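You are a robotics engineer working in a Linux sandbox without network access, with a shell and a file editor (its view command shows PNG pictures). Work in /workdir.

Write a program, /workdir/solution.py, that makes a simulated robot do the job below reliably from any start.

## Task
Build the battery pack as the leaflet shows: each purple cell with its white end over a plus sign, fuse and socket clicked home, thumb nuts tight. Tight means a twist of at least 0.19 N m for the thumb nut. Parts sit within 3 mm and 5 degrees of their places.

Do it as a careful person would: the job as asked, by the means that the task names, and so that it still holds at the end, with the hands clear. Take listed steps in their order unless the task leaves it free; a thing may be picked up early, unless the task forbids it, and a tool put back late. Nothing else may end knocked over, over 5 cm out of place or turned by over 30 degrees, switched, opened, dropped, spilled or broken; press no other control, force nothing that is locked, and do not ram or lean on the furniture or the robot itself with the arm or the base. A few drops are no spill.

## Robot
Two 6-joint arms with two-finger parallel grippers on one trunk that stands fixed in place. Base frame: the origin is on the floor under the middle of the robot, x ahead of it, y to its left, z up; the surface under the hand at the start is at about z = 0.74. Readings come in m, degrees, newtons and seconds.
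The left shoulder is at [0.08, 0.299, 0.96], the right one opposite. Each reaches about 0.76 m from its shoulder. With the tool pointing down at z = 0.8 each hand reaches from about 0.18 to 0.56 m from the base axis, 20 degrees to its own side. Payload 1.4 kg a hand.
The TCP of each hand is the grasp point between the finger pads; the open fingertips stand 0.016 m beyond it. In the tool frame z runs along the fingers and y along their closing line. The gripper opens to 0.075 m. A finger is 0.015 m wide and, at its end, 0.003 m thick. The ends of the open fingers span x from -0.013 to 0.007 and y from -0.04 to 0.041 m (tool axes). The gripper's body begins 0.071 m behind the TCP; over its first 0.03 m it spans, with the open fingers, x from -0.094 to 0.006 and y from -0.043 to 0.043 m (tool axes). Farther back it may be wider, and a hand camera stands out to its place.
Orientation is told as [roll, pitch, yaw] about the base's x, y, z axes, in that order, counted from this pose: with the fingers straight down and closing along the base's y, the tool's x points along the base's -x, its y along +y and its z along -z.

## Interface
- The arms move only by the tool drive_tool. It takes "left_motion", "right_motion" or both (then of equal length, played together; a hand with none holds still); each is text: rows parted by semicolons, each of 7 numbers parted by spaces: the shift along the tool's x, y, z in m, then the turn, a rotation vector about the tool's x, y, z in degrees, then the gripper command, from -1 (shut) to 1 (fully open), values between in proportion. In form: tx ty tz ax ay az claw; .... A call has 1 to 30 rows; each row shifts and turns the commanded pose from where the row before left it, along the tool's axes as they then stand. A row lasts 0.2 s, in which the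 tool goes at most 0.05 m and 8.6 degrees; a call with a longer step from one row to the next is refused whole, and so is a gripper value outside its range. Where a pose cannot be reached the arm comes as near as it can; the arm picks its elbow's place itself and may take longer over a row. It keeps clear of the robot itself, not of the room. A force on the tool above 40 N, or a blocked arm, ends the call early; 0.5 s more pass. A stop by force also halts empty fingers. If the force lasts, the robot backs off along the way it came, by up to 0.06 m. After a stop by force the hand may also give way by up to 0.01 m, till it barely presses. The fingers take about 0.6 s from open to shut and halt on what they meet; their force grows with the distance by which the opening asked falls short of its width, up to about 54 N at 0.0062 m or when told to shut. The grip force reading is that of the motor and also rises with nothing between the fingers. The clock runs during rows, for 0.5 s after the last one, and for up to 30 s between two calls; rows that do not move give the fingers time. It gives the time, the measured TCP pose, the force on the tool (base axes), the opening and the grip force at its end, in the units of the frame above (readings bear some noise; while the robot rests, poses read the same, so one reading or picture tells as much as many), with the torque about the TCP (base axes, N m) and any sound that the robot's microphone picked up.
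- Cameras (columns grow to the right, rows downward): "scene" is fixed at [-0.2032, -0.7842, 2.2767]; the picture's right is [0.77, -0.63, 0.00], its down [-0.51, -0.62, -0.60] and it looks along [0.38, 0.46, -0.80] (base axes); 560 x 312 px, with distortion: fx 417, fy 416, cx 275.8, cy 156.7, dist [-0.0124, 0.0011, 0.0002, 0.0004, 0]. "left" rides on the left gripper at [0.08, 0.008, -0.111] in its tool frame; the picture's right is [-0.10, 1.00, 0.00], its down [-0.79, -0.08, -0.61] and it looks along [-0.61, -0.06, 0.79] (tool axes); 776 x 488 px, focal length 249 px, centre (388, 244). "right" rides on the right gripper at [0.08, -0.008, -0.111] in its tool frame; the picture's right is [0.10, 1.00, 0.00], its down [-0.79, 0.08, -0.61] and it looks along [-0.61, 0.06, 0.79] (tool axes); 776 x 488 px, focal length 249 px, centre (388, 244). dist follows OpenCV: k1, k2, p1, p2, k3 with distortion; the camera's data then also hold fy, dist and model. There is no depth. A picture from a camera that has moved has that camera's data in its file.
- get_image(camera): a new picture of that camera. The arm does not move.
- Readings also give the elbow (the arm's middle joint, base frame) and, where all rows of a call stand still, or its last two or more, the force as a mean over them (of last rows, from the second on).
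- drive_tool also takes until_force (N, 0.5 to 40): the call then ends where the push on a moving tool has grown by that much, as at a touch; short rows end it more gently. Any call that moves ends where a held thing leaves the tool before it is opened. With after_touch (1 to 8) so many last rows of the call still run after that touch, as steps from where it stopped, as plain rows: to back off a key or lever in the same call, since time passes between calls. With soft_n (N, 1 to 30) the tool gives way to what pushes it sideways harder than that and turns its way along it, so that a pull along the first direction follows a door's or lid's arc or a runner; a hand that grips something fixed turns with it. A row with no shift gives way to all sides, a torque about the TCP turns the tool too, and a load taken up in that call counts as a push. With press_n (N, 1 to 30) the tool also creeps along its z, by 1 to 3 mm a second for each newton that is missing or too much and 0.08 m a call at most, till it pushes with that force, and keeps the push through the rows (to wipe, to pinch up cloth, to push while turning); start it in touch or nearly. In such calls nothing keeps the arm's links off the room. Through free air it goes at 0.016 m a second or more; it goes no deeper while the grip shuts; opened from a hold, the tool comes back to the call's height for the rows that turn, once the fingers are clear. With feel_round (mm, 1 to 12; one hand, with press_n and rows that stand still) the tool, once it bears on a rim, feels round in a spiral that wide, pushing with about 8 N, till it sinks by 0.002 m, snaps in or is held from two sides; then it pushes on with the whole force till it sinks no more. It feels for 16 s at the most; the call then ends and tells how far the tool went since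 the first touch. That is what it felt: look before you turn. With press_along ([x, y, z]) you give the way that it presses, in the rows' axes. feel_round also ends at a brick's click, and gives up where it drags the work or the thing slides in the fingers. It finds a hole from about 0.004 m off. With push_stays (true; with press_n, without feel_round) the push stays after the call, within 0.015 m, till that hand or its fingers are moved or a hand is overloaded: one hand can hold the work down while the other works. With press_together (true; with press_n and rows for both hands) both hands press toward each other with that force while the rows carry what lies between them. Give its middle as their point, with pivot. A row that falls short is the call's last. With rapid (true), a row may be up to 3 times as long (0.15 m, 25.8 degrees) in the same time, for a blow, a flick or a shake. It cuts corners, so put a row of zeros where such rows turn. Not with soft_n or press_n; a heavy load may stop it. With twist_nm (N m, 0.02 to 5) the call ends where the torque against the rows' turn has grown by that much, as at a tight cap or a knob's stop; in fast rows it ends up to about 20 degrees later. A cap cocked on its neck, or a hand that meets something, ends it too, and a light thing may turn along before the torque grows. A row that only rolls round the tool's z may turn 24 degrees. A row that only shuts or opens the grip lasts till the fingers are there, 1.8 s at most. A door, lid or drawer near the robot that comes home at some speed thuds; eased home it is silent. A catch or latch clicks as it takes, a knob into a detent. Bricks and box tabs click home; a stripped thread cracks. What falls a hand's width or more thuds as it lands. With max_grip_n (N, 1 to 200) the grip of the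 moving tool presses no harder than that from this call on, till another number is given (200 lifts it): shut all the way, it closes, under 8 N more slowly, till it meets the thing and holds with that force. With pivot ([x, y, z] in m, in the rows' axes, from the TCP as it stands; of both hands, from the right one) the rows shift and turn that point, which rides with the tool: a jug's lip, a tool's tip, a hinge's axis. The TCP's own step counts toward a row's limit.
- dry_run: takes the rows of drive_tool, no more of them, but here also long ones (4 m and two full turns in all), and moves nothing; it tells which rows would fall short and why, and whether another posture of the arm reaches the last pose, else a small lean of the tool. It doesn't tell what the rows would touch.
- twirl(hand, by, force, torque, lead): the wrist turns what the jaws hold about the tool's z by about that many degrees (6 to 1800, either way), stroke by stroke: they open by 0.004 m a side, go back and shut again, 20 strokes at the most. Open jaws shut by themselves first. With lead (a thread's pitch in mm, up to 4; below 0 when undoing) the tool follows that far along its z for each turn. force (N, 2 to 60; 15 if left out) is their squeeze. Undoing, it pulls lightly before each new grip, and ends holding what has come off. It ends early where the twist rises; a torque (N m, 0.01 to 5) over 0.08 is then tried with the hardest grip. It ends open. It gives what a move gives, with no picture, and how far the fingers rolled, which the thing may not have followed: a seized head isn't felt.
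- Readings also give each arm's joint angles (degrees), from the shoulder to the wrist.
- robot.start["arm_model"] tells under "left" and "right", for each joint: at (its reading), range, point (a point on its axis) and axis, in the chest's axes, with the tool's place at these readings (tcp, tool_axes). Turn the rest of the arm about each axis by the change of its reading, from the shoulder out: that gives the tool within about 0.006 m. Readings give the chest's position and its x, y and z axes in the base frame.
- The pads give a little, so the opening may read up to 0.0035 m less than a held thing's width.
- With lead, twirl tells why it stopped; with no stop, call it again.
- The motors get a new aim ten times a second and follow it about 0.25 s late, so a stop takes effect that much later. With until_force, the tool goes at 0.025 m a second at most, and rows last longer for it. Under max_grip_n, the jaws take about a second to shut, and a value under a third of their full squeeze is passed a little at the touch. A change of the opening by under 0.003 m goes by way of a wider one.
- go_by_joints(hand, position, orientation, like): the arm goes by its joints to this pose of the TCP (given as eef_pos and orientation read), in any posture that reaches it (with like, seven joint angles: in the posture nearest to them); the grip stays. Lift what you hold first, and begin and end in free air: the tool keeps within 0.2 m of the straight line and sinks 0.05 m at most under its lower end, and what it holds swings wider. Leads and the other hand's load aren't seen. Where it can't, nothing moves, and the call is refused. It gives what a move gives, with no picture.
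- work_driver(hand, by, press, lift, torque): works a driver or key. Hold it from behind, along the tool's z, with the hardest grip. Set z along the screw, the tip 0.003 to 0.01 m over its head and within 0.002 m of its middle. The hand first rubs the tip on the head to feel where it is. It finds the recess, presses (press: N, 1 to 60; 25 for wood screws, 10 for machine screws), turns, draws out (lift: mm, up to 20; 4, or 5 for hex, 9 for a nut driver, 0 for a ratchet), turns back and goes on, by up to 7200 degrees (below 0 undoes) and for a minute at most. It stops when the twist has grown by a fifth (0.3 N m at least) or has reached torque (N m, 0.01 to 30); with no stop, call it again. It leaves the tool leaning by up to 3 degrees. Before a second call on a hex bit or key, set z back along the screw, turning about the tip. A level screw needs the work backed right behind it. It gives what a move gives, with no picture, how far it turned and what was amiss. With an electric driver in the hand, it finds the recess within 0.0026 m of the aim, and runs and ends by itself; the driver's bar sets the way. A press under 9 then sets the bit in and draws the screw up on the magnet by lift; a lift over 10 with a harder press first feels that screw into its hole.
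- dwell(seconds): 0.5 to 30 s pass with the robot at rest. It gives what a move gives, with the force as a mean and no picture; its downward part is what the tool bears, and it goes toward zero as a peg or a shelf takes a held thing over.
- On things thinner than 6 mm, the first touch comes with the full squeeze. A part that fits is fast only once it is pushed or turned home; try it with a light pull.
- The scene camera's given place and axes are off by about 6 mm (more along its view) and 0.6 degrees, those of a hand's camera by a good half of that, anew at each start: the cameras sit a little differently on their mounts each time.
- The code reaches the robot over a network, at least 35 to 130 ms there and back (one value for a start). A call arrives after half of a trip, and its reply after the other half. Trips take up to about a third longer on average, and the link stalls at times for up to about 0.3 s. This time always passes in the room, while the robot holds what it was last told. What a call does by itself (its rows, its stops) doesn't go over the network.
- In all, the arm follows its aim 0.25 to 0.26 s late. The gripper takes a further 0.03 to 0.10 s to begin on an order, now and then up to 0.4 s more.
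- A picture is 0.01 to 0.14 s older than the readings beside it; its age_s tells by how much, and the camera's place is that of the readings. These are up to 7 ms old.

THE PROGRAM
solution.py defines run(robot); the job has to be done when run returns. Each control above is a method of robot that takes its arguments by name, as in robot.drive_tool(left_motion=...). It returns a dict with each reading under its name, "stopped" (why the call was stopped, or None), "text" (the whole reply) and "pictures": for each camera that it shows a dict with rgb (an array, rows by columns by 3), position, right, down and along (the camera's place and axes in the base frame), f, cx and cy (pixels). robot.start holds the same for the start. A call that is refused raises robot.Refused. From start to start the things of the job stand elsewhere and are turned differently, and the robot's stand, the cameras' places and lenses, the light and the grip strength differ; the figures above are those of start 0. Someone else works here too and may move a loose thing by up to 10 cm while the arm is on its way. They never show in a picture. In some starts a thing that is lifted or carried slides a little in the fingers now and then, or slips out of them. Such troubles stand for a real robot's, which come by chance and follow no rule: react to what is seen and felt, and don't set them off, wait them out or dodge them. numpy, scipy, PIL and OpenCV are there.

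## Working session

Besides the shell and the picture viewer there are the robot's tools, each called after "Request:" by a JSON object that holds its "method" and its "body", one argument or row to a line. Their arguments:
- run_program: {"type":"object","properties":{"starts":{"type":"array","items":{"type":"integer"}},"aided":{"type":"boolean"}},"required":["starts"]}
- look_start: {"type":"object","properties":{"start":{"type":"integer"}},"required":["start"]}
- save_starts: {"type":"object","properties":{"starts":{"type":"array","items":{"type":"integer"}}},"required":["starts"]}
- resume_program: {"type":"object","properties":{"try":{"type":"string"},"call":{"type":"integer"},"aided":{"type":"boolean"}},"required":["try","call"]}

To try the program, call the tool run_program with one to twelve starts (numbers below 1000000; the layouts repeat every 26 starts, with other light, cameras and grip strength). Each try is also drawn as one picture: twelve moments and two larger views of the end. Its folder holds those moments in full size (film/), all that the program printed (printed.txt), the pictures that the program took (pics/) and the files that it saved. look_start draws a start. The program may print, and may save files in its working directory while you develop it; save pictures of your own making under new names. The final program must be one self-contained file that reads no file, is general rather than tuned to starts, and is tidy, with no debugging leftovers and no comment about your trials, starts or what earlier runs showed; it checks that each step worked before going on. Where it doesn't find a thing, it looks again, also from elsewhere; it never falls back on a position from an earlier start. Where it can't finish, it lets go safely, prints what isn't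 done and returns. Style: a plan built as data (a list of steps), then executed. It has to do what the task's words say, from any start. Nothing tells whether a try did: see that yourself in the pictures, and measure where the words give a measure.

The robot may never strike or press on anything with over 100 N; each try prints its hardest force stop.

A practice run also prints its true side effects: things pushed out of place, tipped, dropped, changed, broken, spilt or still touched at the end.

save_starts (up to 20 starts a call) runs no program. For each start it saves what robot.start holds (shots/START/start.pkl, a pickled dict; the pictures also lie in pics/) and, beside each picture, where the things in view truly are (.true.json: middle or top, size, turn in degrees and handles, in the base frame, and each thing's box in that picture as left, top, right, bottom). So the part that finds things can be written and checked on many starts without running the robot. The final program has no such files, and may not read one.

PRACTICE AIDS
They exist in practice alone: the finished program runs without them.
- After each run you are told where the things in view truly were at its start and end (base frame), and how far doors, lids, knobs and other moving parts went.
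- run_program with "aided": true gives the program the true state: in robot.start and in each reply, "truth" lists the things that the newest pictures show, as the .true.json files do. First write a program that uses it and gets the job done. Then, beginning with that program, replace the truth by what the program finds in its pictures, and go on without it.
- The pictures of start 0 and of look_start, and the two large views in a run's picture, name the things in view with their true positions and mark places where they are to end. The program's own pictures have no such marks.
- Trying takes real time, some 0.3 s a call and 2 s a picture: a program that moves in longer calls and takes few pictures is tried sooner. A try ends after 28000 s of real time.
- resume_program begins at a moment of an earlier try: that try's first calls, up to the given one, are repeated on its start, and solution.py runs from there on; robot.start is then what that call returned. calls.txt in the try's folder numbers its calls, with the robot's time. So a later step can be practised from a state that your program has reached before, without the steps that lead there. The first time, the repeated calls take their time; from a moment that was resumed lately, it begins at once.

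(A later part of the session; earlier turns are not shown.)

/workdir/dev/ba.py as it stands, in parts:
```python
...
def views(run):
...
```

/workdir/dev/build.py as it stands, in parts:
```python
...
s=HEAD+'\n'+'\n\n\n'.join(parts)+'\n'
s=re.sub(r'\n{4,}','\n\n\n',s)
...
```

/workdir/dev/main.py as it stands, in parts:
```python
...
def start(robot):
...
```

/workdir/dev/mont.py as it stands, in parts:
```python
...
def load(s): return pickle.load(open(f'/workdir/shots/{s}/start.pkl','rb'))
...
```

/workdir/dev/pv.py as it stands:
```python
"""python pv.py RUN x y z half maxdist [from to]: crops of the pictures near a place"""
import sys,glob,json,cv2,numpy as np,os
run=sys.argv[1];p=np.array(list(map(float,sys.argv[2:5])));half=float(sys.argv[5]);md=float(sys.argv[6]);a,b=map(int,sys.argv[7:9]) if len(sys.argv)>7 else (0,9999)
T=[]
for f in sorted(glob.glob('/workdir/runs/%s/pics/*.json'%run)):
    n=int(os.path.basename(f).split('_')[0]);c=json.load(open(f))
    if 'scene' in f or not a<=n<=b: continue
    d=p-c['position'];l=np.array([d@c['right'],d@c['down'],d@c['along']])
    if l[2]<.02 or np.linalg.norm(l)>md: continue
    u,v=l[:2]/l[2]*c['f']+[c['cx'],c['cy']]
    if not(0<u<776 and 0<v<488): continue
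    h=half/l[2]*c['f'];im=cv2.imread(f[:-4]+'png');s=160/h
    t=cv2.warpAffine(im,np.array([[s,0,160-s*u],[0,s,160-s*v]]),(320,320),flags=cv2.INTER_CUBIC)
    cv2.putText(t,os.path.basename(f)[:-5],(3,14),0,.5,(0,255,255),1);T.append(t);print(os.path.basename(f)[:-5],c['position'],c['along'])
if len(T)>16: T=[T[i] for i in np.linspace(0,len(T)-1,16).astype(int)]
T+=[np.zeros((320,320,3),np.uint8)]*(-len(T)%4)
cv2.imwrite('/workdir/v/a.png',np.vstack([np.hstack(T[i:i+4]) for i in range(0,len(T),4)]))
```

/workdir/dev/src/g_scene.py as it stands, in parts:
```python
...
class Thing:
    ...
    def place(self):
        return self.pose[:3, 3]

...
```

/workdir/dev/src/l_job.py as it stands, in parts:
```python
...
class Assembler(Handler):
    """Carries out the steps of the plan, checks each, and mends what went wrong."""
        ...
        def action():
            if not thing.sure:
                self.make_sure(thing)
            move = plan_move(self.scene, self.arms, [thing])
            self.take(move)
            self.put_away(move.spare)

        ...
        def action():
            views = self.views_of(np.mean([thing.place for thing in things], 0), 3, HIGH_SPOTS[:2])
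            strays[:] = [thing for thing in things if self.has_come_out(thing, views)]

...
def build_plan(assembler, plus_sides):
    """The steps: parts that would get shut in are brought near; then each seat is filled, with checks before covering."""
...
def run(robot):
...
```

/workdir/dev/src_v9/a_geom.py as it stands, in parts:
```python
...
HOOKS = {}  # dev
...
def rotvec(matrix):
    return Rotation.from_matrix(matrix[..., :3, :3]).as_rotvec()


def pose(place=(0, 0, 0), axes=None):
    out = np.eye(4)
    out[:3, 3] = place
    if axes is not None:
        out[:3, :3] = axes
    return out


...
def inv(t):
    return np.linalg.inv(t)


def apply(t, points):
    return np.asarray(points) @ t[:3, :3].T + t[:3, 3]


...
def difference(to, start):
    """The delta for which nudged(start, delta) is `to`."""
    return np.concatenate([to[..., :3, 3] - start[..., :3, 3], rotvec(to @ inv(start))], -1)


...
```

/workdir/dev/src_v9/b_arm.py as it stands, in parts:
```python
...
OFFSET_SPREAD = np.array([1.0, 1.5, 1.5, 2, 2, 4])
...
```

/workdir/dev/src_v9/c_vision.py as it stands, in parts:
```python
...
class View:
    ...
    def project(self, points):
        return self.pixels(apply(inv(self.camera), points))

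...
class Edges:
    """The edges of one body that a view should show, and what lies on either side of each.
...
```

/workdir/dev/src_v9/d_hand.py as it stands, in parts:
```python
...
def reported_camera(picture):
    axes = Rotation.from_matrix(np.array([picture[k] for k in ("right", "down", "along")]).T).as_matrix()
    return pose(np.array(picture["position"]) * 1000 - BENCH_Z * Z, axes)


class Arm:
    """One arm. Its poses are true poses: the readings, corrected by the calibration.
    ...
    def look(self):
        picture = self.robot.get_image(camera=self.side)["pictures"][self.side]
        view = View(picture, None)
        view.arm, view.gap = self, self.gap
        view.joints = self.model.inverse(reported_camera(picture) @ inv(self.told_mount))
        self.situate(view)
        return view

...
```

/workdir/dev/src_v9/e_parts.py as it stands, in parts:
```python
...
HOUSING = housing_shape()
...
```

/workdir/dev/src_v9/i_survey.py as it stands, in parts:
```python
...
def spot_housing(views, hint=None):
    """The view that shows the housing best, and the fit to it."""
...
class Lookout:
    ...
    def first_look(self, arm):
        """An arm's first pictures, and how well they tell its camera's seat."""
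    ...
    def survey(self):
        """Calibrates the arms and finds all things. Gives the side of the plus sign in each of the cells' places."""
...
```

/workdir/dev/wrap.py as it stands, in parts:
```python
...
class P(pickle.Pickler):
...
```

```bash
cd /workdir/dev; cat wrap.py s2.py | head -80; cat > pr.py <<'E'
"""picture-only replay"""
from wrap import *
from l_job import *
import d_hand,json,glob,pickle,a_geom,time
class End(BaseException): pass
def pic(f):
    c=json.load(open(f));c['rgb']=np.ascontiguousarray(cv2.imread(f[:-4]+'png')[...,::-1]);return c
class PR:
    class Refused(Exception): pass
    def __init__(s,run,stop=9999):
        s.start=pickle.load(open('/workdir/shots/%s/start.pkl'%run.split('start')[1],'rb'))
        s.F=[f for f in sorted(glob.glob('/workdir/runs/%s/pics/*.json'%run)) if '/000_' not in f and 'true' not in f];s.n=0;s.stop=stop
    def get_image(s,camera):
        if s.n>=min(len(s.F),s.stop): raise End()
        if camera not in s.F[s.n]: print('SIDE MISMATCH at',s.n+1,camera);raise End()
        s.n+=1;return {'pictures':{camera:pic(s.F[s.n-1])}}
def send(arm,aims,**o):
    arm.aim=aims[-1];arm.joints=arm.goal;arm.gap=arm.opening;arm.stopped=None;return True
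Arm.send=send
def setup(run,stop=9999):
    R=PR(run,stop);t0=time.time()
    a_geom.HOOKS['log']=lambda *a:print('[%d %ds]'%(R.n,time.time()-t0),*[np.round(x,2) if isinstance(x,(float,np.floating,np.ndarray)) else x for x in a],flush=True)
    return R,Assembler(R)
def view_n(w,n,gap=75):
    R=w.arms[0].robot;R.n=n-1;R.stop=9999;a=w.arms['right' in R.F[n-1]];a.gap=gap;return a.look()
if __name__=='__main__':
    R,w=setup(sys.argv[1],int(sys.argv[2]))
    try:
        w.plus=w.survey();print([(t.kind.name,t.place.round().tolist(),round(t.score,2),t.sure) for t in w.scene.things])
        P(open('/tmp/%s.pkl'%sys.argv[1],'wb')).dump(w)
        plan=build_plan(w,w.plus);print([s.name for s in plan[:3]])
        plan[0].action(plan[0].subject)
    except End: pass
E
grep -n "HOOKS" src/a_geom.py; export OMP_NUM_THREADS=1; (timeout 200 python pr.py 042_start38 52 > /tmp/38.log 2>&1 &  timeout 200 python pr.py 042_start49 44 > /tmp/49.log 2>&1; wait); cut -c1-900 /tmp/38.log /tmp/49.log
```

```text
"""dev wrapper: recording, checkpoints, overlays"""
import os;os.environ.setdefault('OMP_NUM_THREADS','1');os.environ.setdefault('OPENBLAS_NUM_THREADS','1')
import sys; sys.path[:0]=['/workdir/dev/src','/workdir/dev']
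import pickle,time,glob,json,io
import numpy as np,cv2
cv2.setNumThreads(1)
import a_geom,e_parts,c_vision
from a_geom import *
from rec import Recorder,folder
np.set_printoptions(suppress=True,precision=1,linewidth=200,legacy='1.25')
KINDS={k.name:k for k in vars(e_parts).values() if isinstance(k,e_parts.Kind)}
class P(pickle.Pickler):
    def persistent_id(s,o):
        if isinstance(o,e_parts.Kind): return o.name
        if type(o).__name__ in('Recorder','Replay'): return 'robot'
        if isinstance(o,c_vision.View): return 'none'
class U(pickle.Unpickler):
    def persistent_load(s,i): return s.robot if i=='robot' else None if i=='none' else KINDS[i]
def load_state(path,robot=None):
    u=U(open(path,'rb'));u.robot=robot;w=u.load()
    import b_arm
    for a in w.arms:
        m=a.model;m.low,m.high=b_arm.JOINT_LOW.copy(),b_arm.JOINT_HIGH.copy();(m.low if a.side=='left' else m.high)[0]=-a.sign*b_arm.INWARD_SWING
        for k,v in dict(astray=False,clicks=0).items(): a.__dict__.setdefault(k,v)
    sc=w.scene;sc.__dict__.setdefault('cruise',0.)
    if 'wide_heights' not in sc.__dict__: sc.wide_heights=cv2.dilate(sc.heights,cv2.getStructuringElement(cv2.MORPH_ELLIPSE,(15,15)))
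    return w
def states(run): return sorted(glob.glob(folder(run)+'/ck_*.pkl'),key=lambda f:int(f.split('ck_')[1].split('_')[0]))
def crop(v,c,half,size=300):
    e=v.camera[:3,3];z=unit(c-e);x=unit(np.cross(z,v.camera[:3,1]));y=np.cross(z,x);d=np.linalg.norm(c-e)
    g=(np.arange(size)+.5)/size*2-1
    px=v.project(c+half*g[None,:,None]*x+half*g[:,None,None]*y).astype('f')
    def proj(Q):
        Q=Q-e;Q=Q*d/(Q@z)[...,None];return np.stack([(Q@x/half+1)*size/2-.5,(Q@y/half+1)*size/2-.5],-1)
    return np.ascontiguousarray(cv2.remap(v.rgb,px[...,0],px[...,1],cv2.INTER_CUBIC)),proj
def install(robot,verbose=False):
    t0=time.time();os.makedirs('dbg',exist_ok=True);out=open('log.txt','w');count=[0]
    def fmt(a): return ' '.join('%.2f'%x if isinstance(x,(float,np.floating)) else str(x) for x in a)
    def log(*a): out.write('%d %s\n'%(robot.n,fmt(a)));out.flush()
    def show(label,view,centre,half,fits):
        im,proj=crop(view,np.array(centre,float),half,400)
        for k,(e,at) in enumerate(fits):
            if len(e.points):
                for p,w,d in zip(proj(apply(at,e.points)),e.weight,e.misses(at)):
                    if np.abs(p).max()<1000: cv2.circle(im,tuple((p*16).astype(int)),10,((0,255,0),(0,255,255))[k%2] if w>.3 and abs(d)<.7 else (255,0,255),-1,cv2.LINE_AA,4)
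        cv2.putText(im,'%d %s'%(robot.n,label),(3,14),0,.5,(255,255,0),1,cv2.LINE_AA);count[0]+=1
        cv2.imwrite('dbg/%04d_%03d.jpg'%(robot.n,count[0]),im[...,::-1],[1,92])
    def checkpoint(state,label):
        P(open('ck_%d_%s.pkl'%(robot.n,label.replace(' ','')),'wb')).dump(state);log('=====',label,'t',int(time.time()-t0),'cpu',int(time.process_time()))
    a_geom.HOOKS.update(log=log,show=show,checkpoint=checkpoint)
    if verbose: a_geom.HOOKS['note']=log
from wrap import *
from k_handle import *
import traceback
def begin(robot,cls):
    """fresh start, or the state of the checkpoint named in resume.json"""
    n=0;path=None
    if robot.start['clock']>1:
        R=json.load(open('/workdir/dev/resume.json'));path=min(list(R)[::-1],key=lambda f:round(abs(R[f]-robot.start["clock"]),1));n=int(path.split('ck_')[1].split('_')[0])
    robot=Recorder(robot,n);install(robot)
    if not path: w=cls(robot);w.survey();w.done={};return w
    w=load_state(path,robot);w.__class__=cls
    for a in w.arms: a.robot=robot;a.read(robot.start)
    return w
def run(robot):
    w=begin(robot,Handler)
    try:
      for seat in SEATS[:14]+SEATS[14:15]:
        seat.housing=w.housing
        if seat.name in w.done: continue
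        checkpoint(w,seat.name)
        th=min([t for t in w.scene.things if t.kind is seat.kind and t not in w.done.values()],key=lambda t:np.linalg.norm(t.place-seat.place))
        for k in range(5):
            try:
                if th.score<.75 or th.kind in(SOCKET,FUSE,BOARD): w.inspect(th)
                m=plan_move(w.scene,w.arms,th,seat);w.take(m)
                if m.spare is not None: w.set_down(m.spare);th.score=.8;continue
                w.insert(seat);w.check_seat(m.arm,seat,th);break
            except Trouble as e:
                log('TROUBLE',e)
16:HOOKS = {}  # dev
17:log, note, show, checkpoint = [lambda *a, k=k: HOOKS[k](*a) if k in HOOKS else None for k in ("log", "note", "show", "checkpoint")]  # dev
[42 44s] H [ 482.2 -136.1    2. ] -0.93 [(1, 0.35, 0.79), (20, 1.25, 0.67)]
[42 62s]     marks 0.64 [0, -5, -5, -4] 5
[42 64s]     marks 0.43 [1, -4, -1, 1] 5
[42 65s]     marks 0.45 [0, -2, 1, -6] 5
[42 75s] found 18 hou0.00 mat0.57 bar0.60 lid0.58 nut0.86 fus0.80 nut0.78 nut0.77 nut0.77 soc0.64 boa0.57 cel0.52 cel0.51 cel0.49 cel0.48 red0.41 tra0.42 cel0.54
[42 75s] marks [[0.6700000166893005, 0.7200000286102295, 0.0, 0.0, 0.800000011920929, 0.8299999833106995, 0.0, 0.0], [0.009999999776482582, 0.0, 0.6399999856948853, 0.699999988079071, 0.0, 0.019999999552965164, 0.8500000238418579, 0.6399999856948853]]
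[('housing', [482.0, -136.0, 2.0], 0.0, False), ('mat', [471.0, -447.0, 1.0], 0.57, False), ('bar', [301.0, -407.0, 6.0], 0.6, False), ('lid', [293.0, -145.0, 17.0], 0.58, False), ('nut', [466.0, -331.0, 7.0], 0.86, True), ('fuse', [475.0, -462.0, 13.0], 0.8, False), ('nut', [471.0, -507.0, 14.0], 0.78, True), ('nut', [518.0, -421.0, 15.0], 0.77, True), ('nut', [384.0, -160.0, 7.0], 0.77, True), ('socket', [526.0, -613.0, 14.0], 0.64, False), ('board', [605.0, -554.0, 8.0], 0.57, False), ('cell', [240.0, 84.0, 15.0], 0.52, False), ('cell', [323.0, 207.0, 16.0], 0.51, False), ('cell', [248.0, 127.0, 12.0], 0.49, False), ('cell', [314.0, 164.0, 9.0], 0.48, False), ('red plate', [414.0, 186.0, 15.0], 0.41, False), ('tray', [268.0, 144.0, -0.0], 0.42, False), ('cell', [322.0, 127.0, 7.0], 0.54, False)]
[42 75s]   behind nut [ 518.1 -421.4   14.5] 0.03 0.03
['blue plate', 'red plate', 'cell 1']
[42 19s] H [570.3 -80.7   2. ] 0.27 [(18, 1.39, 0.66), (20, 1.14, 0.71)]
[42 47s]     marks 0.76 [0, -5, -13, -18] 5
[42 47s] found 24 hou0.00 mat0.69 tra0.56 lid0.71 bar0.70 nut0.82 nut0.79 nut0.79 nut0.79 cel0.79 cel0.78 cel0.76 cel0.74 cel0.72 cel0.69 cel0.68 red0.66 cel0.66 fus0.65 boa0.60 blu0.54 soc0.76 rac0.00 rac0.00
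[42 47s] marks [[0.6299999952316284, 0.8500000238418579, 0.0, 0.0, 0.8299999833106995, 0.9300000071525574, 0.0, 0.3499999940395355], [0.09000000357627869, 0.10000000149011612, 0.47999998927116394, 0.6100000143051147, 0.23999999463558197, 0.27000001072883606, 0.7200000286102295, 0.699999988079071]]
[('housing', [570.0, -81.0, 2.0], 0.0, False), ('mat', [509.0, -404.0, 2.0], 0.69, False), ('tray', [439.0, 215.0, -0.0], 0.56, False), ('lid', [441.0, -106.0, 18.0], 0.71, False), ('bar', [359.0, -385.0, 7.0], 0.7, False), ('nut', [510.0, -485.0, 14.0], 0.82, True), ('nut', [491.0, -408.0, 13.0], 0.79, True), ('nut', [477.0, -322.0, 14.0], 0.79, True), ('nut', [464.0, -479.0, 14.0], 0.79, True), ('cell', [416.0, 143.0, 13.0], 0.79, True), ('cell', [483.0, 204.0, 13.0], 0.78, True), ('cell', [385.0, 264.0, 11.0], 0.76, True), ('cell', [472.0, 245.0, 13.0], 0.74, False), ('cell', [395.0, 224.0, 13.0], 0.72, False), ('cell', [388.0, 179.0, 11.0], 0.69, False), ('cell', [687.0, -63.0, 9.0], 0.68, False), ('red plate', [622.0, 245.0, 21.0], 0.66, False), ('cell', [462.0, 286.0, 11.0], 0.66, False), ('fuse', [548.0, -420.0, 22.0], 0.65, False), ('board', [570.0, -491.0, 14.0], 0.6, False), ('
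[42 59s]   behind cell [686.5 -63.    8.5] 17.55 17.55
['blue plate', 'red plate', 'cell 1']
```

```bash
cd /workdir/dev; cat src/f_calib.py; cat > c38.py <<'E'
from pr import *
import f_calib,i_survey
R,w=setup(sys.argv[1],60);a_geom.HOOKS['note']=a_geom.HOOKS['log']
def stop(*a): raise End()
i_survey.find=stop
try: w.survey()
except End: pass
for a in w.arms: print(a.side,a.offsets,difference(a.mount,a.told_mount)*[1,1,1,57,57,57],difference(a.base,np.eye(4))*[1,1,1,57,57,57])
E
python c38.py 042_start38 | cut -c1-400
```

```text
from d_hand import *  # dev
from e_parts import *  # dev

# ---------------------------------------------------------------- calibration

EDGE_NOISE = 1.0


def moved_to(information, origin, pivot):
    """The information of a nudge about `origin`, for a nudge about `pivot`."""
    lever = np.eye(6)
    lever[:3, 3:] = np.cross(origin - pivot, np.eye(3))
    return lever.T @ information @ lever


def measure_mount(arm, views):
    """Finds from the fingers' outlines how the camera sits on the hand; gives how well it is known."""
    prior = stiffness(3.5, 0.4)

    def finger_edges(mount, reach):
        found = []
        for view in views:
            bare = copy.copy(view)
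            bare.camera, bare.riders = np.eye(4), []
            edges = Edges(bare, hand_shape(view.gap), inv(mount))
            edges.search(inv(mount), reach)
            found.append(edges)
        return found

    def settle(mount):
        for reach in (7, 4, 2.5, 1.5):
            found = finger_edges(mount, reach)
            for scale in (0.8 * reach, 0.5 * reach, 0.5 * reach):
                hand, told = inv(mount), arm.told_mount[:3, :3]
                terms = [edges.equations(hand, scale) for edges in found]
                lever = np.eye(6)
                lever[:3, 3:] = np.cross(hand[:3, 3], np.eye(3))
                lever = -lever @ np.kron(np.eye(2), told.T)
                information = lever.T @ sum(t[0] for t in terms) @ lever / EDGE_NOISE ** 2 + prior
                pull = lever.T @ sum(t[1] for t in terms) / EDGE_NOISE ** 2 + prior @ difference(arm.told_mount, mount)
                mount = nudged(mount, np.linalg.solve(information, pull))
        return sum(edges.support(inv(mount)) for edges in found), mount, information

    starts = [arm.told_mount @ shift(x, y) for x, y in ((0, 0), (4, 0), (-4, 0), (0, 5), (0, -5))]
    _, arm.mount, information = max(map(settle, starts), key=lambda result: result[0])
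    return information


def fit_housing(view, guess, enough):
    """The housing's pose in one view. Its ribs repeat, so other guesses are tried till the fit is good enough."""
    fits = []
    for x, y in ((0, 0), (0, 11), (0, -11), (0, 24), (0, -24), (10, 0), (-10, 0)):
        fits.append(Fit([view], HOUSING, guess @ shift(x, y), stiffness(12, 3), reaches=(7, 4, 2.5, 1.5), most=450))
        if fits[-1].share > enough or fits[0].count < 250:
            break
    return max(fits, key=lambda fit: fit.share)


class Calibration:
    """The housing's pose and each arm's errors, such that they explain all sightings of the housing."""

    WOBBLE = np.linalg.inv(stiffness(0.6, 0.1))

    def __init__(self, arms, mount_information, housing):
        self.arms, self.housing = arms, housing
        self.sightings, self.shares = {arm: [] for arm in arms}, {arm: [] for arm in arms}
        self.first_housing, self.first_mounts = housing, {arm: arm.mount for arm in arms}
        blocks = [stiffness(np.array([50, 50, 0.01]), np.array([0.001, 0.001, 10]))]
        for arm in arms:
            blocks += [np.diag(OFFSET_SPREAD ** -2.0), np.diag(GIVE_SPREAD ** -2.0), mount_information[arm],
                       stiffness(np.array([1.5, 1.5, 5]), np.array([0.3, 0.3, 0.01]))]
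        self.prior = block_diag(*blocks)
        self.values, self.gauge = np.zeros(len(self.prior)), np.eye(4)

    def adopt(self, values):
        self.housing = self.gauge @ nudged(self.first_housing, values[:6])
        for arm, own in zip(self.arms, values[6:].reshape(-1, 4, 6)):
            arm.offsets, arm.give = own[0], USUAL_GIVE + own[1]
            arm.mount = nudged(self.first_mounts[arm], own[2])
            arm.base = self.gauge @ nudged(shift(*arm.model.foot), own[3]) @ shift(*-arm.model.foot)

    def add(self, view, fit):
        information = moved_to(fit.information / EDGE_NOISE ** 2, fit.pose[:3, 3], view.camera[:3, 3])
        spread = np.linalg.inv(information + stiffness(100, 30)) + self.WOBBLE
        view.sighting = inv(fit.pose) @ view.camera, self.WOBBLE @ np.linalg.inv(spread)
        self.sightings[view.arm].append((view.joints, view.sighting[0], np.linalg.cholesky(np.linalg.inv(spread)).T))
        self.shares[view.arm].append(fit.share)
        view.arm.sharpness = np.median(self.shares[view.arm])
        self.solve()

    def take(self, views):
        """Adds the views that show the housing, those from postures like known ones first; sets all their cameras."""
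        def strangeness(view):
            return min(np.abs(view.joints - sighting[0]).max() for sighting in self.sightings[view.arm])

        for _ in range(2):
            waiting = [view for view in views if not view.sighting]
            while waiting:
                view = waiting.pop(np.argmin([strangeness(view) for view in waiting]))
                self.situate(view)
                if (view.tints_at(apply(self.housing, grid(0, range(-150, 151, 50), 20))) != UNSEEN).sum() > 1:
                    fit = fit_housing(view, self.housing, view.arm.sharpness * 0.85)
                    note("   take", view.arm.side, fit.share, fit.count, difference(fit.pose, self.housing) * [1, 1, 1, 57, 57, 57])  # dev
                    if fit.share > view.arm.sharpness * 0.8 and fit.support > 130:
                        self.add(view, fit)
        self.centre()
        for view in views:
            self.situate(view)

    def centre(self):
        """Sightings tie the arms only to each other. This moves both, till by the stand they are on average as read."""
        tools = np.array([tool_pose((280, y, 30)) for y in (-200, 200)])
        read = np.mean([arm.model.forward(arm.joints_for(tools))[:, :3, 3] for arm in self.arms], 0)
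        self.gauge = shift(*read.mean(0)[:2]) @ turn(Z, heading(read[1] - read[0]) - 90) @ shift(x=-280) @ self.gauge
        self.adopt(self.values)

    def misses(self, arm):
        joints, cameras, roots = map(np.array, zip(*self.sightings[arm]))
        return np.einsum("nij,nj->ni", roots, difference(arm.tool_at(joints) @ arm.mount, self.housing @ cameras))

    def solve(self):
        for _ in range(2):
            normal, pull = self.prior.copy(), -self.prior @ self.values
            for number, arm in enumerate(self.arms):
                if not self.sightings[arm]:
                    continue
                own = np.r_[0:6, 6 + 24 * number:30 + 24 * number]
                trials = []
                for change in np.vstack([np.eye(len(self.values))[own] * 1e-4, np.zeros(len(self.values))]):
                    self.adopt(self.values + change)
                    trials.append(self.misses(arm))
                miss = trials[-1]
                size = (miss ** 2).sum(1, keepdims=True)
                weight = 1 / np.sqrt(1 + size / max(15, 2 * np.median(size), size[-1, 0] * (len(size) < 4)))
                jacobian = ((np.array(trials[:-1]) - miss) * weight).reshape(len(own), -1) / 1e-4
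                normal[np.ix_(own, own)] += jacobian @ jacobian.T
                pull[own] -= jacobian @ (miss * weight).ravel()
            self.values = self.values + np.linalg.solve(normal, pull)
            self.adopt(self.values)

    def situate(self, view):
        """Sets the view's camera pose from the calibration and from what the view itself shows of the housing."""
        view.arm.situate(view)
        if view.sighting:
            camera, gain = view.sighting
            view.camera = nudged(view.camera, gain @ difference(self.housing @ camera, view.camera))
[24 5s]    spot [(0.79, 450, array([ 492., -130.,    9.])), (0.32, 450, array([ 430., -120.,  -23.])), (0.23, 450, array([436., -92.,  -2.])), (0.27, 450, array([ 433., -116.,  -23.]))]
[24 8s]    spot [(0.71, 450, array([ 474., -128.,   -4.])), (0.64, 450, array([ 476., -136.,   -6.])), (0.67, 450, array([ 464., -140.,   -6.])), (0.71, 450, array([ 462., -129.,   -7.]))]
[24 9s]    take right 0.64 450 [ 1.7 -6.4 -1.4 -0.9 -0.4  0.2]
[24 9s]    take right 0.75 450 [ 0.9  0.6  1.7 -0.1 -0.2 -0. ]
[24 10s]    take left 0.28 404 [  1.4   0.5 -13.4   1.6  14.6  -0.5]
[24 10s]    take right 0.6 302 [-4.9 -3.2  2.1 -0.9  1.  -0.7]
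[24 11s]    take left 0.17 450 [-12.3  16.7  12.1   1.3  -1.4   0.8]
[24 11s]    take right 0.69 450 [-1.9 -1.3 -0.7 -0.1  0.4 -0. ]
[24 11s]    take right 0.67 450 [ 0.7 -2.3 -0.2 -0.1  0.4 -0.2]
[24 11s]    take right 0.68 317 [-1.8  2.6 -0.  -0.1 -0.1  0.2]
[24 12s]    take right 0.83 450 [-0.2  0.1  2.2 -0.3 -0.2 -0.1]
[24 12s]    take right 0.77 450 [-0.1  0.1 -2.   0.   0.1 -0.1]
[24 12s]    take right 0.66 450 [ 1.2  2.  -2.2  0.1  0.2  0. ]
[24 12s]    take right 0.64 450 [-1.5 -1.1 -0.9 -0.1  0.2  0.3]
[24 13s]    take left 0.12 450 [ -7.  -12.7 -11.6  -0.7  -0.2  -0.9]
[24 14s]    take left 0.21 272 [ 3.9  6.4 -7.5  1.7  2.5  2.3]
[24 14s]    take left 0.1 450 [-8.  -3.  -8.  -0.1  5.1  0.7]
[24 15s]    take left 0.14 343 [ -3.2 -14.4  -5.9   0.8  -2.2  -0.5]
[24 15s]    take left 0.22 450 [  8.9 -13.1  -7.8  -0.8   7.   -0.5]
[24 16s]    take left 0.34 399 [  6.1 -17.4  -7.1  -2.4  13.1  -2.3]
[24 16s]    take left 0.24 398 [-2.7 14.8  0.6  3.3 10.7  1.3]
[24 17s]    take left 0.16 450 [-12.6  16.   13.    0.5  -1.6   0.1]
[24 17s]    take left 0.12 450 [ -7.  -12.7 -11.6  -0.7  -0.2  -0.9]
[24 18s]    take left 0.21 272 [ 3.9  6.4 -7.5  1.7  2.5  2.3]
[24 19s]    take left 0.1 450 [-8.  -3.  -8.  -0.1  5.1  0.7]
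[24 19s]    take left 0.14 343 [ -3.2 -14.4  -5.9   0.8  -2.2  -0.5]
[24 20s]    take left 0.22 450 [  8.9 -13.1  -7.8  -0.8   7.   -0.5]
[24 20s]    take left 0.34 399 [  6.1 -17.4  -7.1  -2.4  13.1  -2.3]
[42 23s]    take left 0.24 398 [-3.1 14.7  0.6  3.  10.8  1.3]
[42 23s]    take left 0.16 450 [-13.1  15.7  13.    0.6  -1.6   0.1]
[42 24s]    take left 0.12 450 [ -6.7 -12.9 -11.6  -0.7  -0.2  -0.9]
[42 24s]    take left 0.21 272 [ 3.7  6.5 -7.5  1.6  2.6  2.3]
[42 25s]    take left 0.09 450 [ -0.7 -25.6  -0.1   1.7   1.1   1. ]
[42 26s]    take left 0.1 450 [-7.9 -3.3 -8.  -0.2  5.1  0.7]
[42 26s]    take left 0.11 450 [-6.2  2.   1.3 -1.  -3.5 -1.1]
[42 26s]    take right 0.67 450 [ 0.1  0.4  3.  -0.1  0.1  0.1]
[42 26s]    take right 0.66 450 [-0.2 -2.7  0.3 -0.4  0.5 -0.2]
[42 27s]    take right 0.68 423 [ 2.3 -0.7  2.2 -0.1 -0.2 -0. ]
[42 27s]    take right 0.64 450 [-0.9 -0.   0.1  0.   0.6 -0.1]
[42 28s]    take left 0.14 334 [ -3.5 -23.4  -5.6  -0.6  -1.1   1.3]
[42 28s]    take left 0.12 450 [-1.4 11.   2.4  1.4 -1.3  0.7]
[42 28s]    take right 0.73 450 [-1.9  0.6 -0.9  0.2  1.  -0.1]
[42 29s]    take left 0.16 450 [-0.8 13.   3.2 -0.5 -0.9 -1.1]
[42 30s]    take left 0.14 450 [ -3.  -11.5   7.4  -0.2  -1.8   0.1]
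[42 30s]    take left 0.23 450 [ 11.1 -13.5  -9.8  -0.5   6.8   0.1]
[42 30s]    take right 0.61 378 [-0.6 -2.8  0.8  0.3  0.  -0.3]
[42 31s]    take left 0.19 296 [-10.2   0.3   0.9  -0.5   0.9   0.6]
[42 31s]    take left 0.15 450 [-11.3  -4.2  -3.5   0.2   3.6  -0.2]
[42 32s]    take left 0.15 376 [-0.5  0.4  2.9 -0.2 -1.6  0.5]
[42 32s]    take left 0.35 389 [  9.5 -17.1  -9.6  -2.   13.1  -1.1]
[42 33s]    take right 0.74 450 [-1.4 -2.6  0.5  0.1  0.1 -0.3]
[42 33s]    take right 0.58 450 [-0.3  1.7 -0.8  0.1 -0.1  0.1]
[42 34s]    take right 0.58 450 [-2.3  0.2  1.2  0.  -0.1  0.1]
[42 34s]    take left 0.23 450 [-16.6  -4.2   1.8  -1.8   4.8  -0.4]
[42 35s]    take left 0.24 416 [ -0.2  -8.3 -12.3  -0.1  14.4  -2.1]
[42 35s]    take left 0.17 450 [-12.2  13.7  11.7   0.8  -1.5   0.4]
[42 36s]    take left 0.12 450 [ -8.1 -10.9 -10.2  -0.    0.9  -0.6]
[42 36s]    take left 0.23 258 [-7.2  4.4  4.5 -0.3  6.5  0.5]
[42 36s]    take left 0.1 450 [ -2.  -10.8   1.9   1.7   1.4   0. ]
[42 37s]    take left 0.1 450 [-7.4 -4.1 -8.  -1.3  4.3 -0.1]
[42 37s]    take left 0.12 450 [ -2.6 -10.3   2.6  -1.3  -1.6  -1.6]
[42 38s]    take left 0.15 309 [-2.5 10.5 -6.2 -0.3 -0.8 -0.6]
[42 38s]    take left 0.11 450 [ 5.7 24.8 -0.6 -2.2 -1.9 -3.3]
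[42 39s]    take left 0.17 381 [ -3.6 -15.8   0.5   1.    3.2  -2. ]
[42 39s]    take left 0.15 450 [ -3.2 -11.4   7.6  -0.4  -1.6   0. ]
[42 39s]    take left 0.23 450 [ 10.8 -14.6  -9.7  -0.9   6.5  -0.6]
[42 40s]    take left 0.18 296 [-10.3   0.5   0.8  -0.5   1.    0.6]
[42 40s]    take left 0.16 450 [-12.1  -4.5  -4.2   0.    4.3   0.2]
[42 40s]    take left 0.18 448 [ 1.7 24.   1.5 -1.  -2.7 -1.3]
[42 41s]    take left 0.35 394 [  9.5 -17.6  -9.5  -2.3  13.   -1.4]
[42 41s]    take left 0.23 450 [-16.6  -4.2   1.8  -1.8   4.8  -0.4]
[42 41s] H [ 482.2 -136.1    2. ] -0.93 [(1, 0.35, 0.79), (20, 1.25, 0.67)]
left [-1.1 -0.2  1.6 -2.4  2.5 -1.1] [ 0.6  0.5 -1.5 -0.1 -0.3 -0. ] [ 1.8  2.7 -6.5 -0.   0.   1.8]
right [-2.8  0.1 -0.6  0.9 -0.2 -3.2] [-0.5 -0.2 -1.7  0.1 -0.  -0.1] [ 3.9  2.5  1.2  0.1 -0.1  1.8]
```

```bash
cd /workdir/dev; python pv.py 042_start49 0.66 -0.03 0.75 0.10 0.26 70 135 | cut -c1-100
```

```text
070_right [0.5241, -0.1531, 0.8315] [0.2571, 0.9647, 0.0574]
078_right [0.5712, -0.1623, 0.9383] [-0.2008, 0.3465, -0.9162]
102_left [0.5462, 0.0809, 0.8308] [0.1278, -0.99, 0.0613]
```

```bash
cd /workdir/dev; cat > c38b.py <<'E'
from pr import *
import f_calib,i_survey
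R,w=setup(sys.argv[1],60)
a=w.arms[0];views,info=w.first_look(a)
print(difference(a.mount,a.told_mount)*[1,1,1,57,57,57],OFFSET_SPREAD)
v,f=spot_housing(views);print(views.index(v),f.share,f.pose[:3,3],np.degrees(rotvec(f.pose)),np.sqrt(np.diag(np.linalg.inv(f.information)))*[1,1,1,57,57,57])
T=[]
for i,u in enumerate(views):
    im=u.rgb[...,::-1].copy();at=f.pose
    e=Edges(u,HOUSING,at)
    for p in u.project(apply(at,e.points)): cv2.circle(im,tuple(p.astype(int)),1,(0,255,0),-1)
    cv2.putText(im,str(i),(5,40),0,1.5,(0,255,255),3);T.append(cv2.resize(im,None,fx=.55,fy=.55,interpolation=cv2.INTER_AREA))
T+=[T[0]*0]*(-len(T)%3)
cv2.imwrite('/workdir/v/b.png',np.vstack([np.hstack(T[i:i+3]) for i in range(0,len(T),3)]))
E
python c38b.py 042_start38; python pv.py 042_start49 0.66 -0.03 0.75 0.11 0.33 62 125 | cut -c1-100
```

```text
[ 0.5  0.5 -1.5 -0.1 -0.3 -0. ] [1.  1.5 1.5 2.  2.  4. ]
11 0.7873899452297876 [ 491.6 -129.9    9.5] [ 2.8 -0.8 -1.3] [0.2 0.2 0.3 0.1 0.2 0.1]
070_right [0.5241, -0.1531, 0.8315] [0.2571, 0.9647, 0.0574]
075_right [0.5832, -0.2601, 0.9155] [-0.0828, 0.9958, 0.0411]
078_right [0.5712, -0.1623, 0.9383] [-0.2008, 0.3465, -0.9162]
087_left [0.4315, 0.0997, 0.8302] [0.8136, -0.5795, 0.0474]
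092_left [0.4224, -0.1011, 0.8354] [0.8818, -0.47, 0.0388]
102_left [0.5462, 0.0809, 0.8308] [0.1278, -0.99, 0.0613]
```

View /workdir/v/b.png

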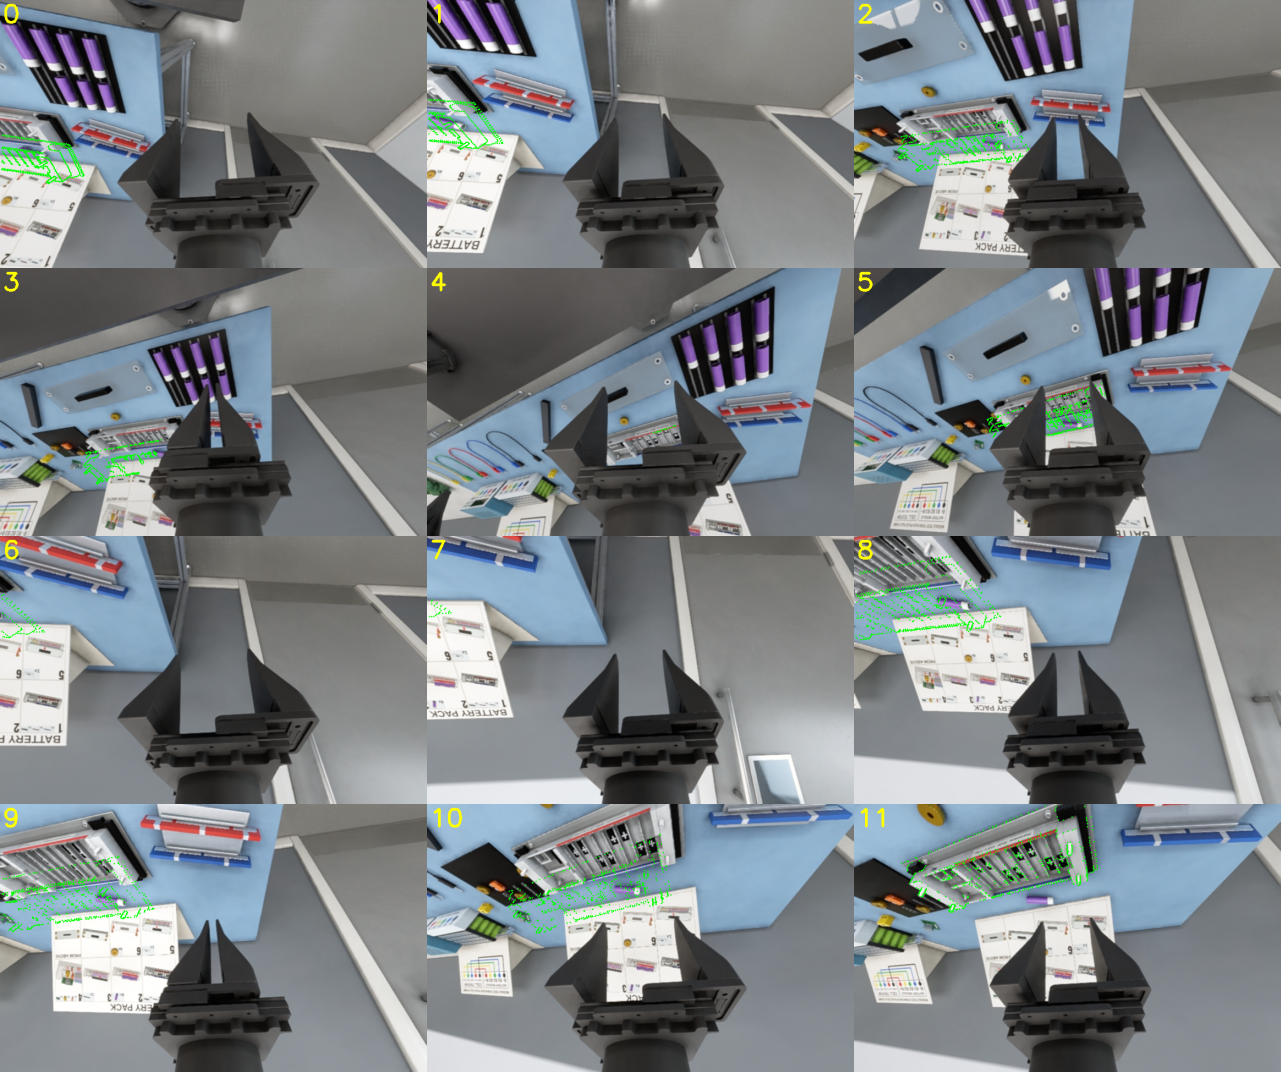

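```bash
cd /workdir/dev; ls ../runs/042_start49/pics | grep png | sed -n '1,8p;255,270p' | tr '\n' ' '; grep -n get_image ../runs/042_start49/calls.txt | awk '{print NR":"$1" "$2}' | sed -n '88,135p' | tr '\n' ';'; python - <<'E'
import json,glob
for f in sorted(glob.glob('/workdir/runs/042_start49/pics/*.json'))[92:135]:
    c=json.load(open(f));print(f[-14:-5],c['position'],c['along'])
E
```

```text
000_left.png 000_right.png 000_scene.png 003_left.png 006_left.png 008_left.png 010_left.png 013_left.png 802_left.png 804_left.png 806_left.png 808_left.png 810_left.png 812_left.png 814_left.png 818_right.png 820_right.png 822_right.png 88:284:284 578.1;89:291:291 590.3;90:294:294 594.5;91:297:297 611.6;92:299:299 615.8;93:301:301 619.3;94:304:304 636.9;95:312:312 651.5;96:319:319 671.7;97:327:327 686.8;98:334:334 699.1;99:337:337 702.6;100:340:340 717.7;101:342:342 721.9;102:344:344 726.0;103:347:347 743.6;104:355:355 757.9;105:362:362 777.7;106:372:372 797.2;107:379:379 809.5;108:382:382 813.1;109:385:385 828.4;110:387:387 832.5;111:389:389 836.1;112:392:392 849.1;113:402:402 866.8;114:409:409 879.0;115:412:412 882.7;116:414:414 893.3;117:416:416 897.4;118:418:418 901.7;119:421:421 915.3;120:429:429 930.7;121:436:436 949.9;122:444:444 964.6;123:451:451 976.6;124:454:454 980.1;125:457:457 993.0;126:465:465 1007.3;127:467:467 1009.9;128:469:469 1013.2;129:473:473 1031.2;130:475:475 1035.0;131:477:477 1036.7;132:480:480 1049.1;133:491:491 1067.2;134:493:493 1069.9;135:495:495 1072.0;336_right [0.4461, -0.0234, 0.8772] [0.8792, 0.2142, -0.4258]
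/339_left [0.3181, 0.1581, 0.8296] [0.7314, 0.6482, -0.2118]
/341_left [0.3198, 0.2832, 0.8271] [0.7681, -0.619, -0.1641]
/343_left [0.412, 0.3133, 0.826] [-0.1332, -0.9805, -0.1449]
/347_left [0.3011, 0.2088, 0.8939] [0.7005, 0.0794, -0.7092]
/355_left [0.3385, 0.1607, 0.8869] [0.1175, -0.726, -0.6775]
363_right [0.3942, -0.0362, 0.877] [-0.2936, 0.7629, -0.576]
371_right [0.4367, -0.102, 0.8732] [0.9143, 0.0734, -0.3984]
378_right [0.449, -0.1025, 0.8644] [0.8134, 0.0714, -0.5772]
381_right [0.4483, -0.1033, 0.8935] [0.8097, 0.0723, -0.5824]
/385_left [0.429, 0.3714, 0.8256] [0.3748, -0.9152, -0.1483]
/387_left [0.3655, 0.2655, 0.8285] [0.9616, 0.2002, -0.1876]
/389_left [0.4607, 0.1855, 0.8304] [-0.0615, 0.9748, -0.2143]
/392_left [0.3662, 0.2724, 0.8949] [0.71, 0.0679, -0.701]
/401_left [0.3255, 0.1833, 0.8869] [0.2198, -0.6994, -0.6802]
408_right [0.4113, -0.005, 0.8783] [-0.4057, 0.7076, -0.5787]
419_right [0.4384, -0.0417, 0.8694] [0.9018, 0.2367, -0.3615]
426_right [0.4508, -0.0428, 0.8596] [0.8141, 0.2458, -0.5261]
429_right [0.4488, -0.0514, 0.8901] [0.8108, 0.2561, -0.5264]
/432_left [0.3176, 0.1907, 0.83] [0.6489, 0.7304, -0.2129]
/434_left [0.3037, 0.3152, 0.8274] [0.8333, -0.5267, -0.1681]
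/436_left [0.3902, 0.3567, 0.8275] [-0.0171, -0.9891, -0.1463]
/440_left [0.2564, 0.2421, 0.8681] [0.8527, 0.1298, -0.5059]
/450_left [0.4335, -0.0268, 0.8484] [0.9264, -0.2997, -0.2281]
/457_left [0.4389, -0.0279, 0.8417] [0.865, -0.3049, -0.3984]
/460_left [0.4384, -0.0143, 0.8698] [0.86, -0.3101, -0.4052]
/463_left [0.434, 0.1525, 0.8318] [0.3751, 0.9026, -0.2112]
/465_left [0.3828, 0.2674, 0.83] [0.9585, -0.2334, -0.1637]
/467_left [0.4833, 0.3357, 0.829] [-0.0451, -0.9882, -0.1462]
/470_left [0.3748, 0.2508, 0.8923] [0.7328, -0.0179, -0.6802]
/478_left [0.3993, 0.1376, 0.8855] [-0.2281, -0.7118, -0.6643]
486_right [0.354, -0.0668, 0.8757] [0.0795, 0.8178, -0.5699]
494_right [0.4378, -0.0644, 0.8695] [0.9003, 0.24, -0.3632]
501_right [0.4474, -0.0636, 0.8607] [0.8085, 0.2382, -0.5382]
504_right [0.4486, -0.072, 0.8891] [0.8117, 0.2503, -0.5278]
508_right [0.5851, -0.1678, 0.8112] [0.6851, 0.7234, -0.0852]
516_right [0.5816, -0.0695, 0.8114] [0.9938, 0.0762, 0.0811]
518_right [0.5588, -0.185, 0.8752] [0.7102, 0.6924, -0.1276]
520_right [0.5479, -0.0185, 0.8281] [0.9607, -0.271, 0.0592]
524_right [0.4133, -0.0098, 0.963] [0.9272, -0.1352, -0.3494]
526_right [0.518, -0.1875, 0.9638] [0.3246, 0.888, -0.3257]
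528_right [0.5184, -0.1882, 0.9639] [0.3225, 0.8888, -0.3258]
532_right [0.5872, -0.1679, 0.818] [0.683, 0.7272, -0.0686]
```

```bash
cd /workdir/dev; python - <<'E'
import json,glob,numpy as np
for f in sorted(glob.glob('/workdir/runs/042_start38/pics/*.json'))[3:17]:
    c=json.load(open(f));print(f[-14:-5],c['position'],c['along'],c['down'],c['age_s'])
E
cat >> c38b.py <<'E'
for i,u in enumerate(views):
    p=pic(R.F[i]);print(i,u.joints,difference(u.camera,reported_camera(p))*[1,1,1,57,57,57])
E
python c38b.py 042_start38; cat src/b_arm.py; python pv.py 042_start49 0.66 -0.03 0.75 0.11 0.33 505 600 | wc -l
```

```text
/004_left [0.1864, 0.4061, 1.0536] [0.5114, 0.0505, -0.8578] [0.8522, 0.0994, 0.5139] 0.037
/006_left [0.2922, 0.4076, 1.0422] [0.6199, 0.0281, -0.7842] [0.7838, 0.0269, 0.6205] 0.029
/008_left [0.292, 0.2187, 1.0428] [0.6098, -0.15, -0.7782] [0.7606, -0.1653, 0.6279] 0.043
/011_left [0.1888, 0.2206, 1.0539] [0.4794, -0.1573, -0.8635] [0.8289, -0.2422, 0.5043] 0.032
/013_left [0.1752, 0.0323, 1.054] [0.4353, -0.2573, -0.8627] [0.7608, -0.4073, 0.5052] 0.036
/015_left [0.256, 0.0345, 1.0465] [0.5584, -0.2472, -0.792] [0.7274, -0.3132, 0.6106] 0.048
/018_left [0.3661, 0.408, 1.0206] [0.8039, 0.0212, -0.5943] [0.5947, -0.0194, 0.8037] 0.04
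/020_left [0.3483, 0.4081, 0.9904] [0.9301, 0.0259, -0.3664] [0.3672, -0.0485, 0.9289] 0.042
/022_left [0.3498, 0.2175, 0.9891] [0.9231, -0.1435, -0.3569] [0.346, -0.0954, 0.9333] 0.033
/025_left [0.3674, 0.2187, 1.0189] [0.7941, -0.1408, -0.5911] [0.577, -0.1304, 0.8062] 0.034
/027_left [0.3601, 0.0355, 1.0224] [0.7554, -0.2655, -0.5991] [0.5589, -0.2162, 0.8005] 0.048
/029_left [0.3516, 0.0365, 0.9888] [0.8865, -0.2759, -0.3713] [0.3425, -0.1482, 0.9277] 0.037
033_right [0.1875, -0.4871, 1.0531] [0.4955, -0.112, -0.8613] [0.8378, -0.2, 0.508] 0.036
035_right [0.2899, -0.4881, 1.0431] [0.6144, -0.0863, -0.7842] [0.7776, -0.1014, 0.6204] 0.039
[ 0.5  0.5 -1.5 -0.1 -0.3 -0. ] [1.  1.5 1.5 2.  2.  4. ]
11 0.7873899452297876 [ 491.6 -129.9    9.5] [ 2.8 -0.8 -1.3] [0.2 0.2 0.3 0.1 0.2 0.1]
0 [26.1  5.7 97.1 83.8 -2.  13.9] [-1.1  0.1 -0.3 -0.1  0.3  0. ]
1 [18.1 22.9 74.1 82.3 -0.3 10.1] [-1.4  0.2 -1.2 -0.2  0.5  0. ]
2 [-16.5  21.4  75.8  81.6   0.5  -9.3] [-1.3  0.8 -1.1  0.3  0.5  0. ]
3 [-23.9   4.9  98.3  84.2   1.6 -12.7] [-0.8  0.8 -0.2  0.3  0.2  0. ]
4 [-54.7  31.2  63.2  91.8   4.  -31.3] [-0.2  0.7 -1.8  0.6  0.1  0. ]
5 [-45.   39.7  47.5  92.8   0.1 -27.2] [-0.5  0.8 -2.3  0.7  0.3  0. ]
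6 [15.  30.2 61.9 72.1  2.3  8.9] [-2.6 -0.  -2.3 -0.2  0.8  0.1]
7 [16.2 16.9 84.  48.6  5.2  9.5] [-4.4 -0.5 -2.5 -0.3  1.   0.1]
8 [-14.7  16.   85.4  47.5  -4.7  -8.9] [-4.4  1.4 -2.5  0.4  1.   0.1]
9 [-13.6  29.4  63.5  71.2  -2.1  -7.9] [-2.5  1.  -2.2  0.3  0.8  0. ]
10 [-36.7  55.6  17.9  91.8  -5.4 -21.7] [-1.3  1.1 -3.5  0.7  0.7  0. ]
11 [-38.2  37.1  54.3  60.3 -11.9 -22.2] [-3.3  2.4 -3.9  0.8  0.8  0. ]
from a_geom import *  # dev

# ---------------------------------------------------------------- kinematics
# Joints, in degrees: swing, shoulder, elbow, wrist pitch, wrist side, roll.

JOINT_LOW = np.array([-110.0, -70, 11, -68, -80, -114])
JOINT_HIGH = np.array([110.0, 110, 155, 98, 80, 114])
INWARD_SWING = 68.0
JOINT_AXES = (Z, Y, Y, Y, X, Z)
LINK_MASSES = ((1, 0.8, (0, 0, 132)), (2, 1.0, (0, 0, 126)), (3, 0.8, (0, 0, 37)), (5, 0.7, (4, 0, 67)))
OFFSET_SPREAD = np.array([1.0, 1.5, 1.5, 2, 2, 4])
USUAL_GIVE = np.array([0, 0.05, 0.1, 0.7, 0.7, 0])
GIVE_SPREAD = np.array([0.01, 0.06, 0.15, 0.4, 0.4, 0.3])
POINTING_DOWN = turn(Y, 180)


def tool_pose(place, yaw=0.0, forward=0.0, roll=0.0):
    """A tool pose: fingers down, then rolled, tipped forward and turned about the vertical."""
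    return shift(*place) @ turn(Z, yaw) @ turn(Y, -forward) @ turn(X, roll) @ POINTING_DOWN


class Kinematics:
    def __init__(self, start, side):
        model = start["arm_model"][side]
        points = np.array(model["point"]) * 1000
        foot, shoulder, _, elbow, wrist, cross, roll = points
        roll_axis = unit(np.array(model["axis"][6]))
        centre = roll + roll_axis * ((cross - roll) @ roll_axis)
        self.foot = np.r_[foot[:2], shoulder[2] - BENCH_Z] + np.array(start["chest position"]) * 1000
        self.lengths = np.linalg.norm([(shoulder - foot) * [1, 1, 0], elbow - shoulder,
                                       wrist - elbow, centre - wrist], axis=1)
        self.tool_offset = np.array(model["tool_axes"]) @ (np.array(model["tcp"]) * 1000 - centre)
        self.links = [shift(*self.foot), shift(x=self.lengths[0]),
                      *(shift(z=length) for length in self.lengths[1:]), np.eye(4)]
        self.low, self.high = JOINT_LOW.copy(), JOINT_HIGH.copy()
        (self.low if side == "left" else self.high)[0] = -np.sign(self.foot[1]) * INWARD_SWING

    def frames(self, joints):
        frames, frame = [], np.eye(4)
        for i, (link, axis) in enumerate(zip(self.links, JOINT_AXES)):
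            frame = frame @ link @ turn(axis, joints[..., i])
            frames.append(frame)
        return frames

    def forward(self, joints):
        return self.frames(joints)[-1] @ shift(*self.tool_offset)

    def weight_torques(self, joints):
        frames = self.frames(joints)
        torques = np.zeros(joints.shape)
        for link, mass, middle in LINK_MASSES:
            place = frames[link] @ np.r_[middle, 1.0]
            for i in range(1, link + 1):
                lever, axis = place - frames[i][..., 3], frames[i][..., :3, :3] @ JOINT_AXES[i]
                torques[..., i] += mass * 0.00981 * (lever[..., 0] * axis[..., 1] - lever[..., 1] * axis[..., 0])
        return torques

    def inverse(self, tools):
        """The joints for tool poses. Out of reach, the elbow comes out below zero."""
        offset, upper, fore, link = self.lengths
        axes = tools[..., :3, :3]
        centre = tools[..., :3, 3] - axes @ self.tool_offset - self.foot
        swing = np.arctan2(centre[..., 1], centre[..., 0])
        cos, sin = np.cos(swing)[..., None], np.sin(swing)[..., None]
        radial = cos * axes[..., 0, :] + sin * axes[..., 1, :]
        lateral = cos * axes[..., 1, :] - sin * axes[..., 0, :]
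        pitch = np.arctan2(radial[..., 2], axes[..., 2, 2]) % (2 * np.pi)
        side = -np.arcsin(np.clip(lateral[..., 2], -1, 1))
        roll = np.arctan2(lateral[..., 0], lateral[..., 1])
        out = np.hypot(centre[..., 0], centre[..., 1]) - offset - link * np.sin(pitch)
        up = centre[..., 2] - link * np.cos(pitch)
        stretch = (out ** 2 + up ** 2 - upper ** 2 - fore ** 2) / (2 * upper * fore)
        elbow = np.arccos(np.clip(stretch, -1, 1))
        shoulder = np.arctan2(out, up) - np.arctan2(fore * np.sin(elbow), upper + fore * np.cos(elbow))
        wrist = pitch - shoulder - elbow
        elbow = elbow - np.maximum(stretch - 1, 0)
        return np.degrees(np.stack([swing, shoulder, elbow, wrist, side, roll], -1))

    def slack(self, joints):
        """Degrees left to the nearest joint limit; below zero beyond it."""
        return np.minimum(joints - self.low, self.high - joints).min(-1)

    def clip(self, joints):
        """The nearest joints within their limits. An elbow that has to bend more leaves the arm pointing as it did."""
        bend = np.maximum(self.low[2] - np.maximum(joints[..., 2:3], 0), 0)
        return np.clip(joints - bend * (0, 0.5, 0, 0.5, 0, 0), self.low, self.high)
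30
```

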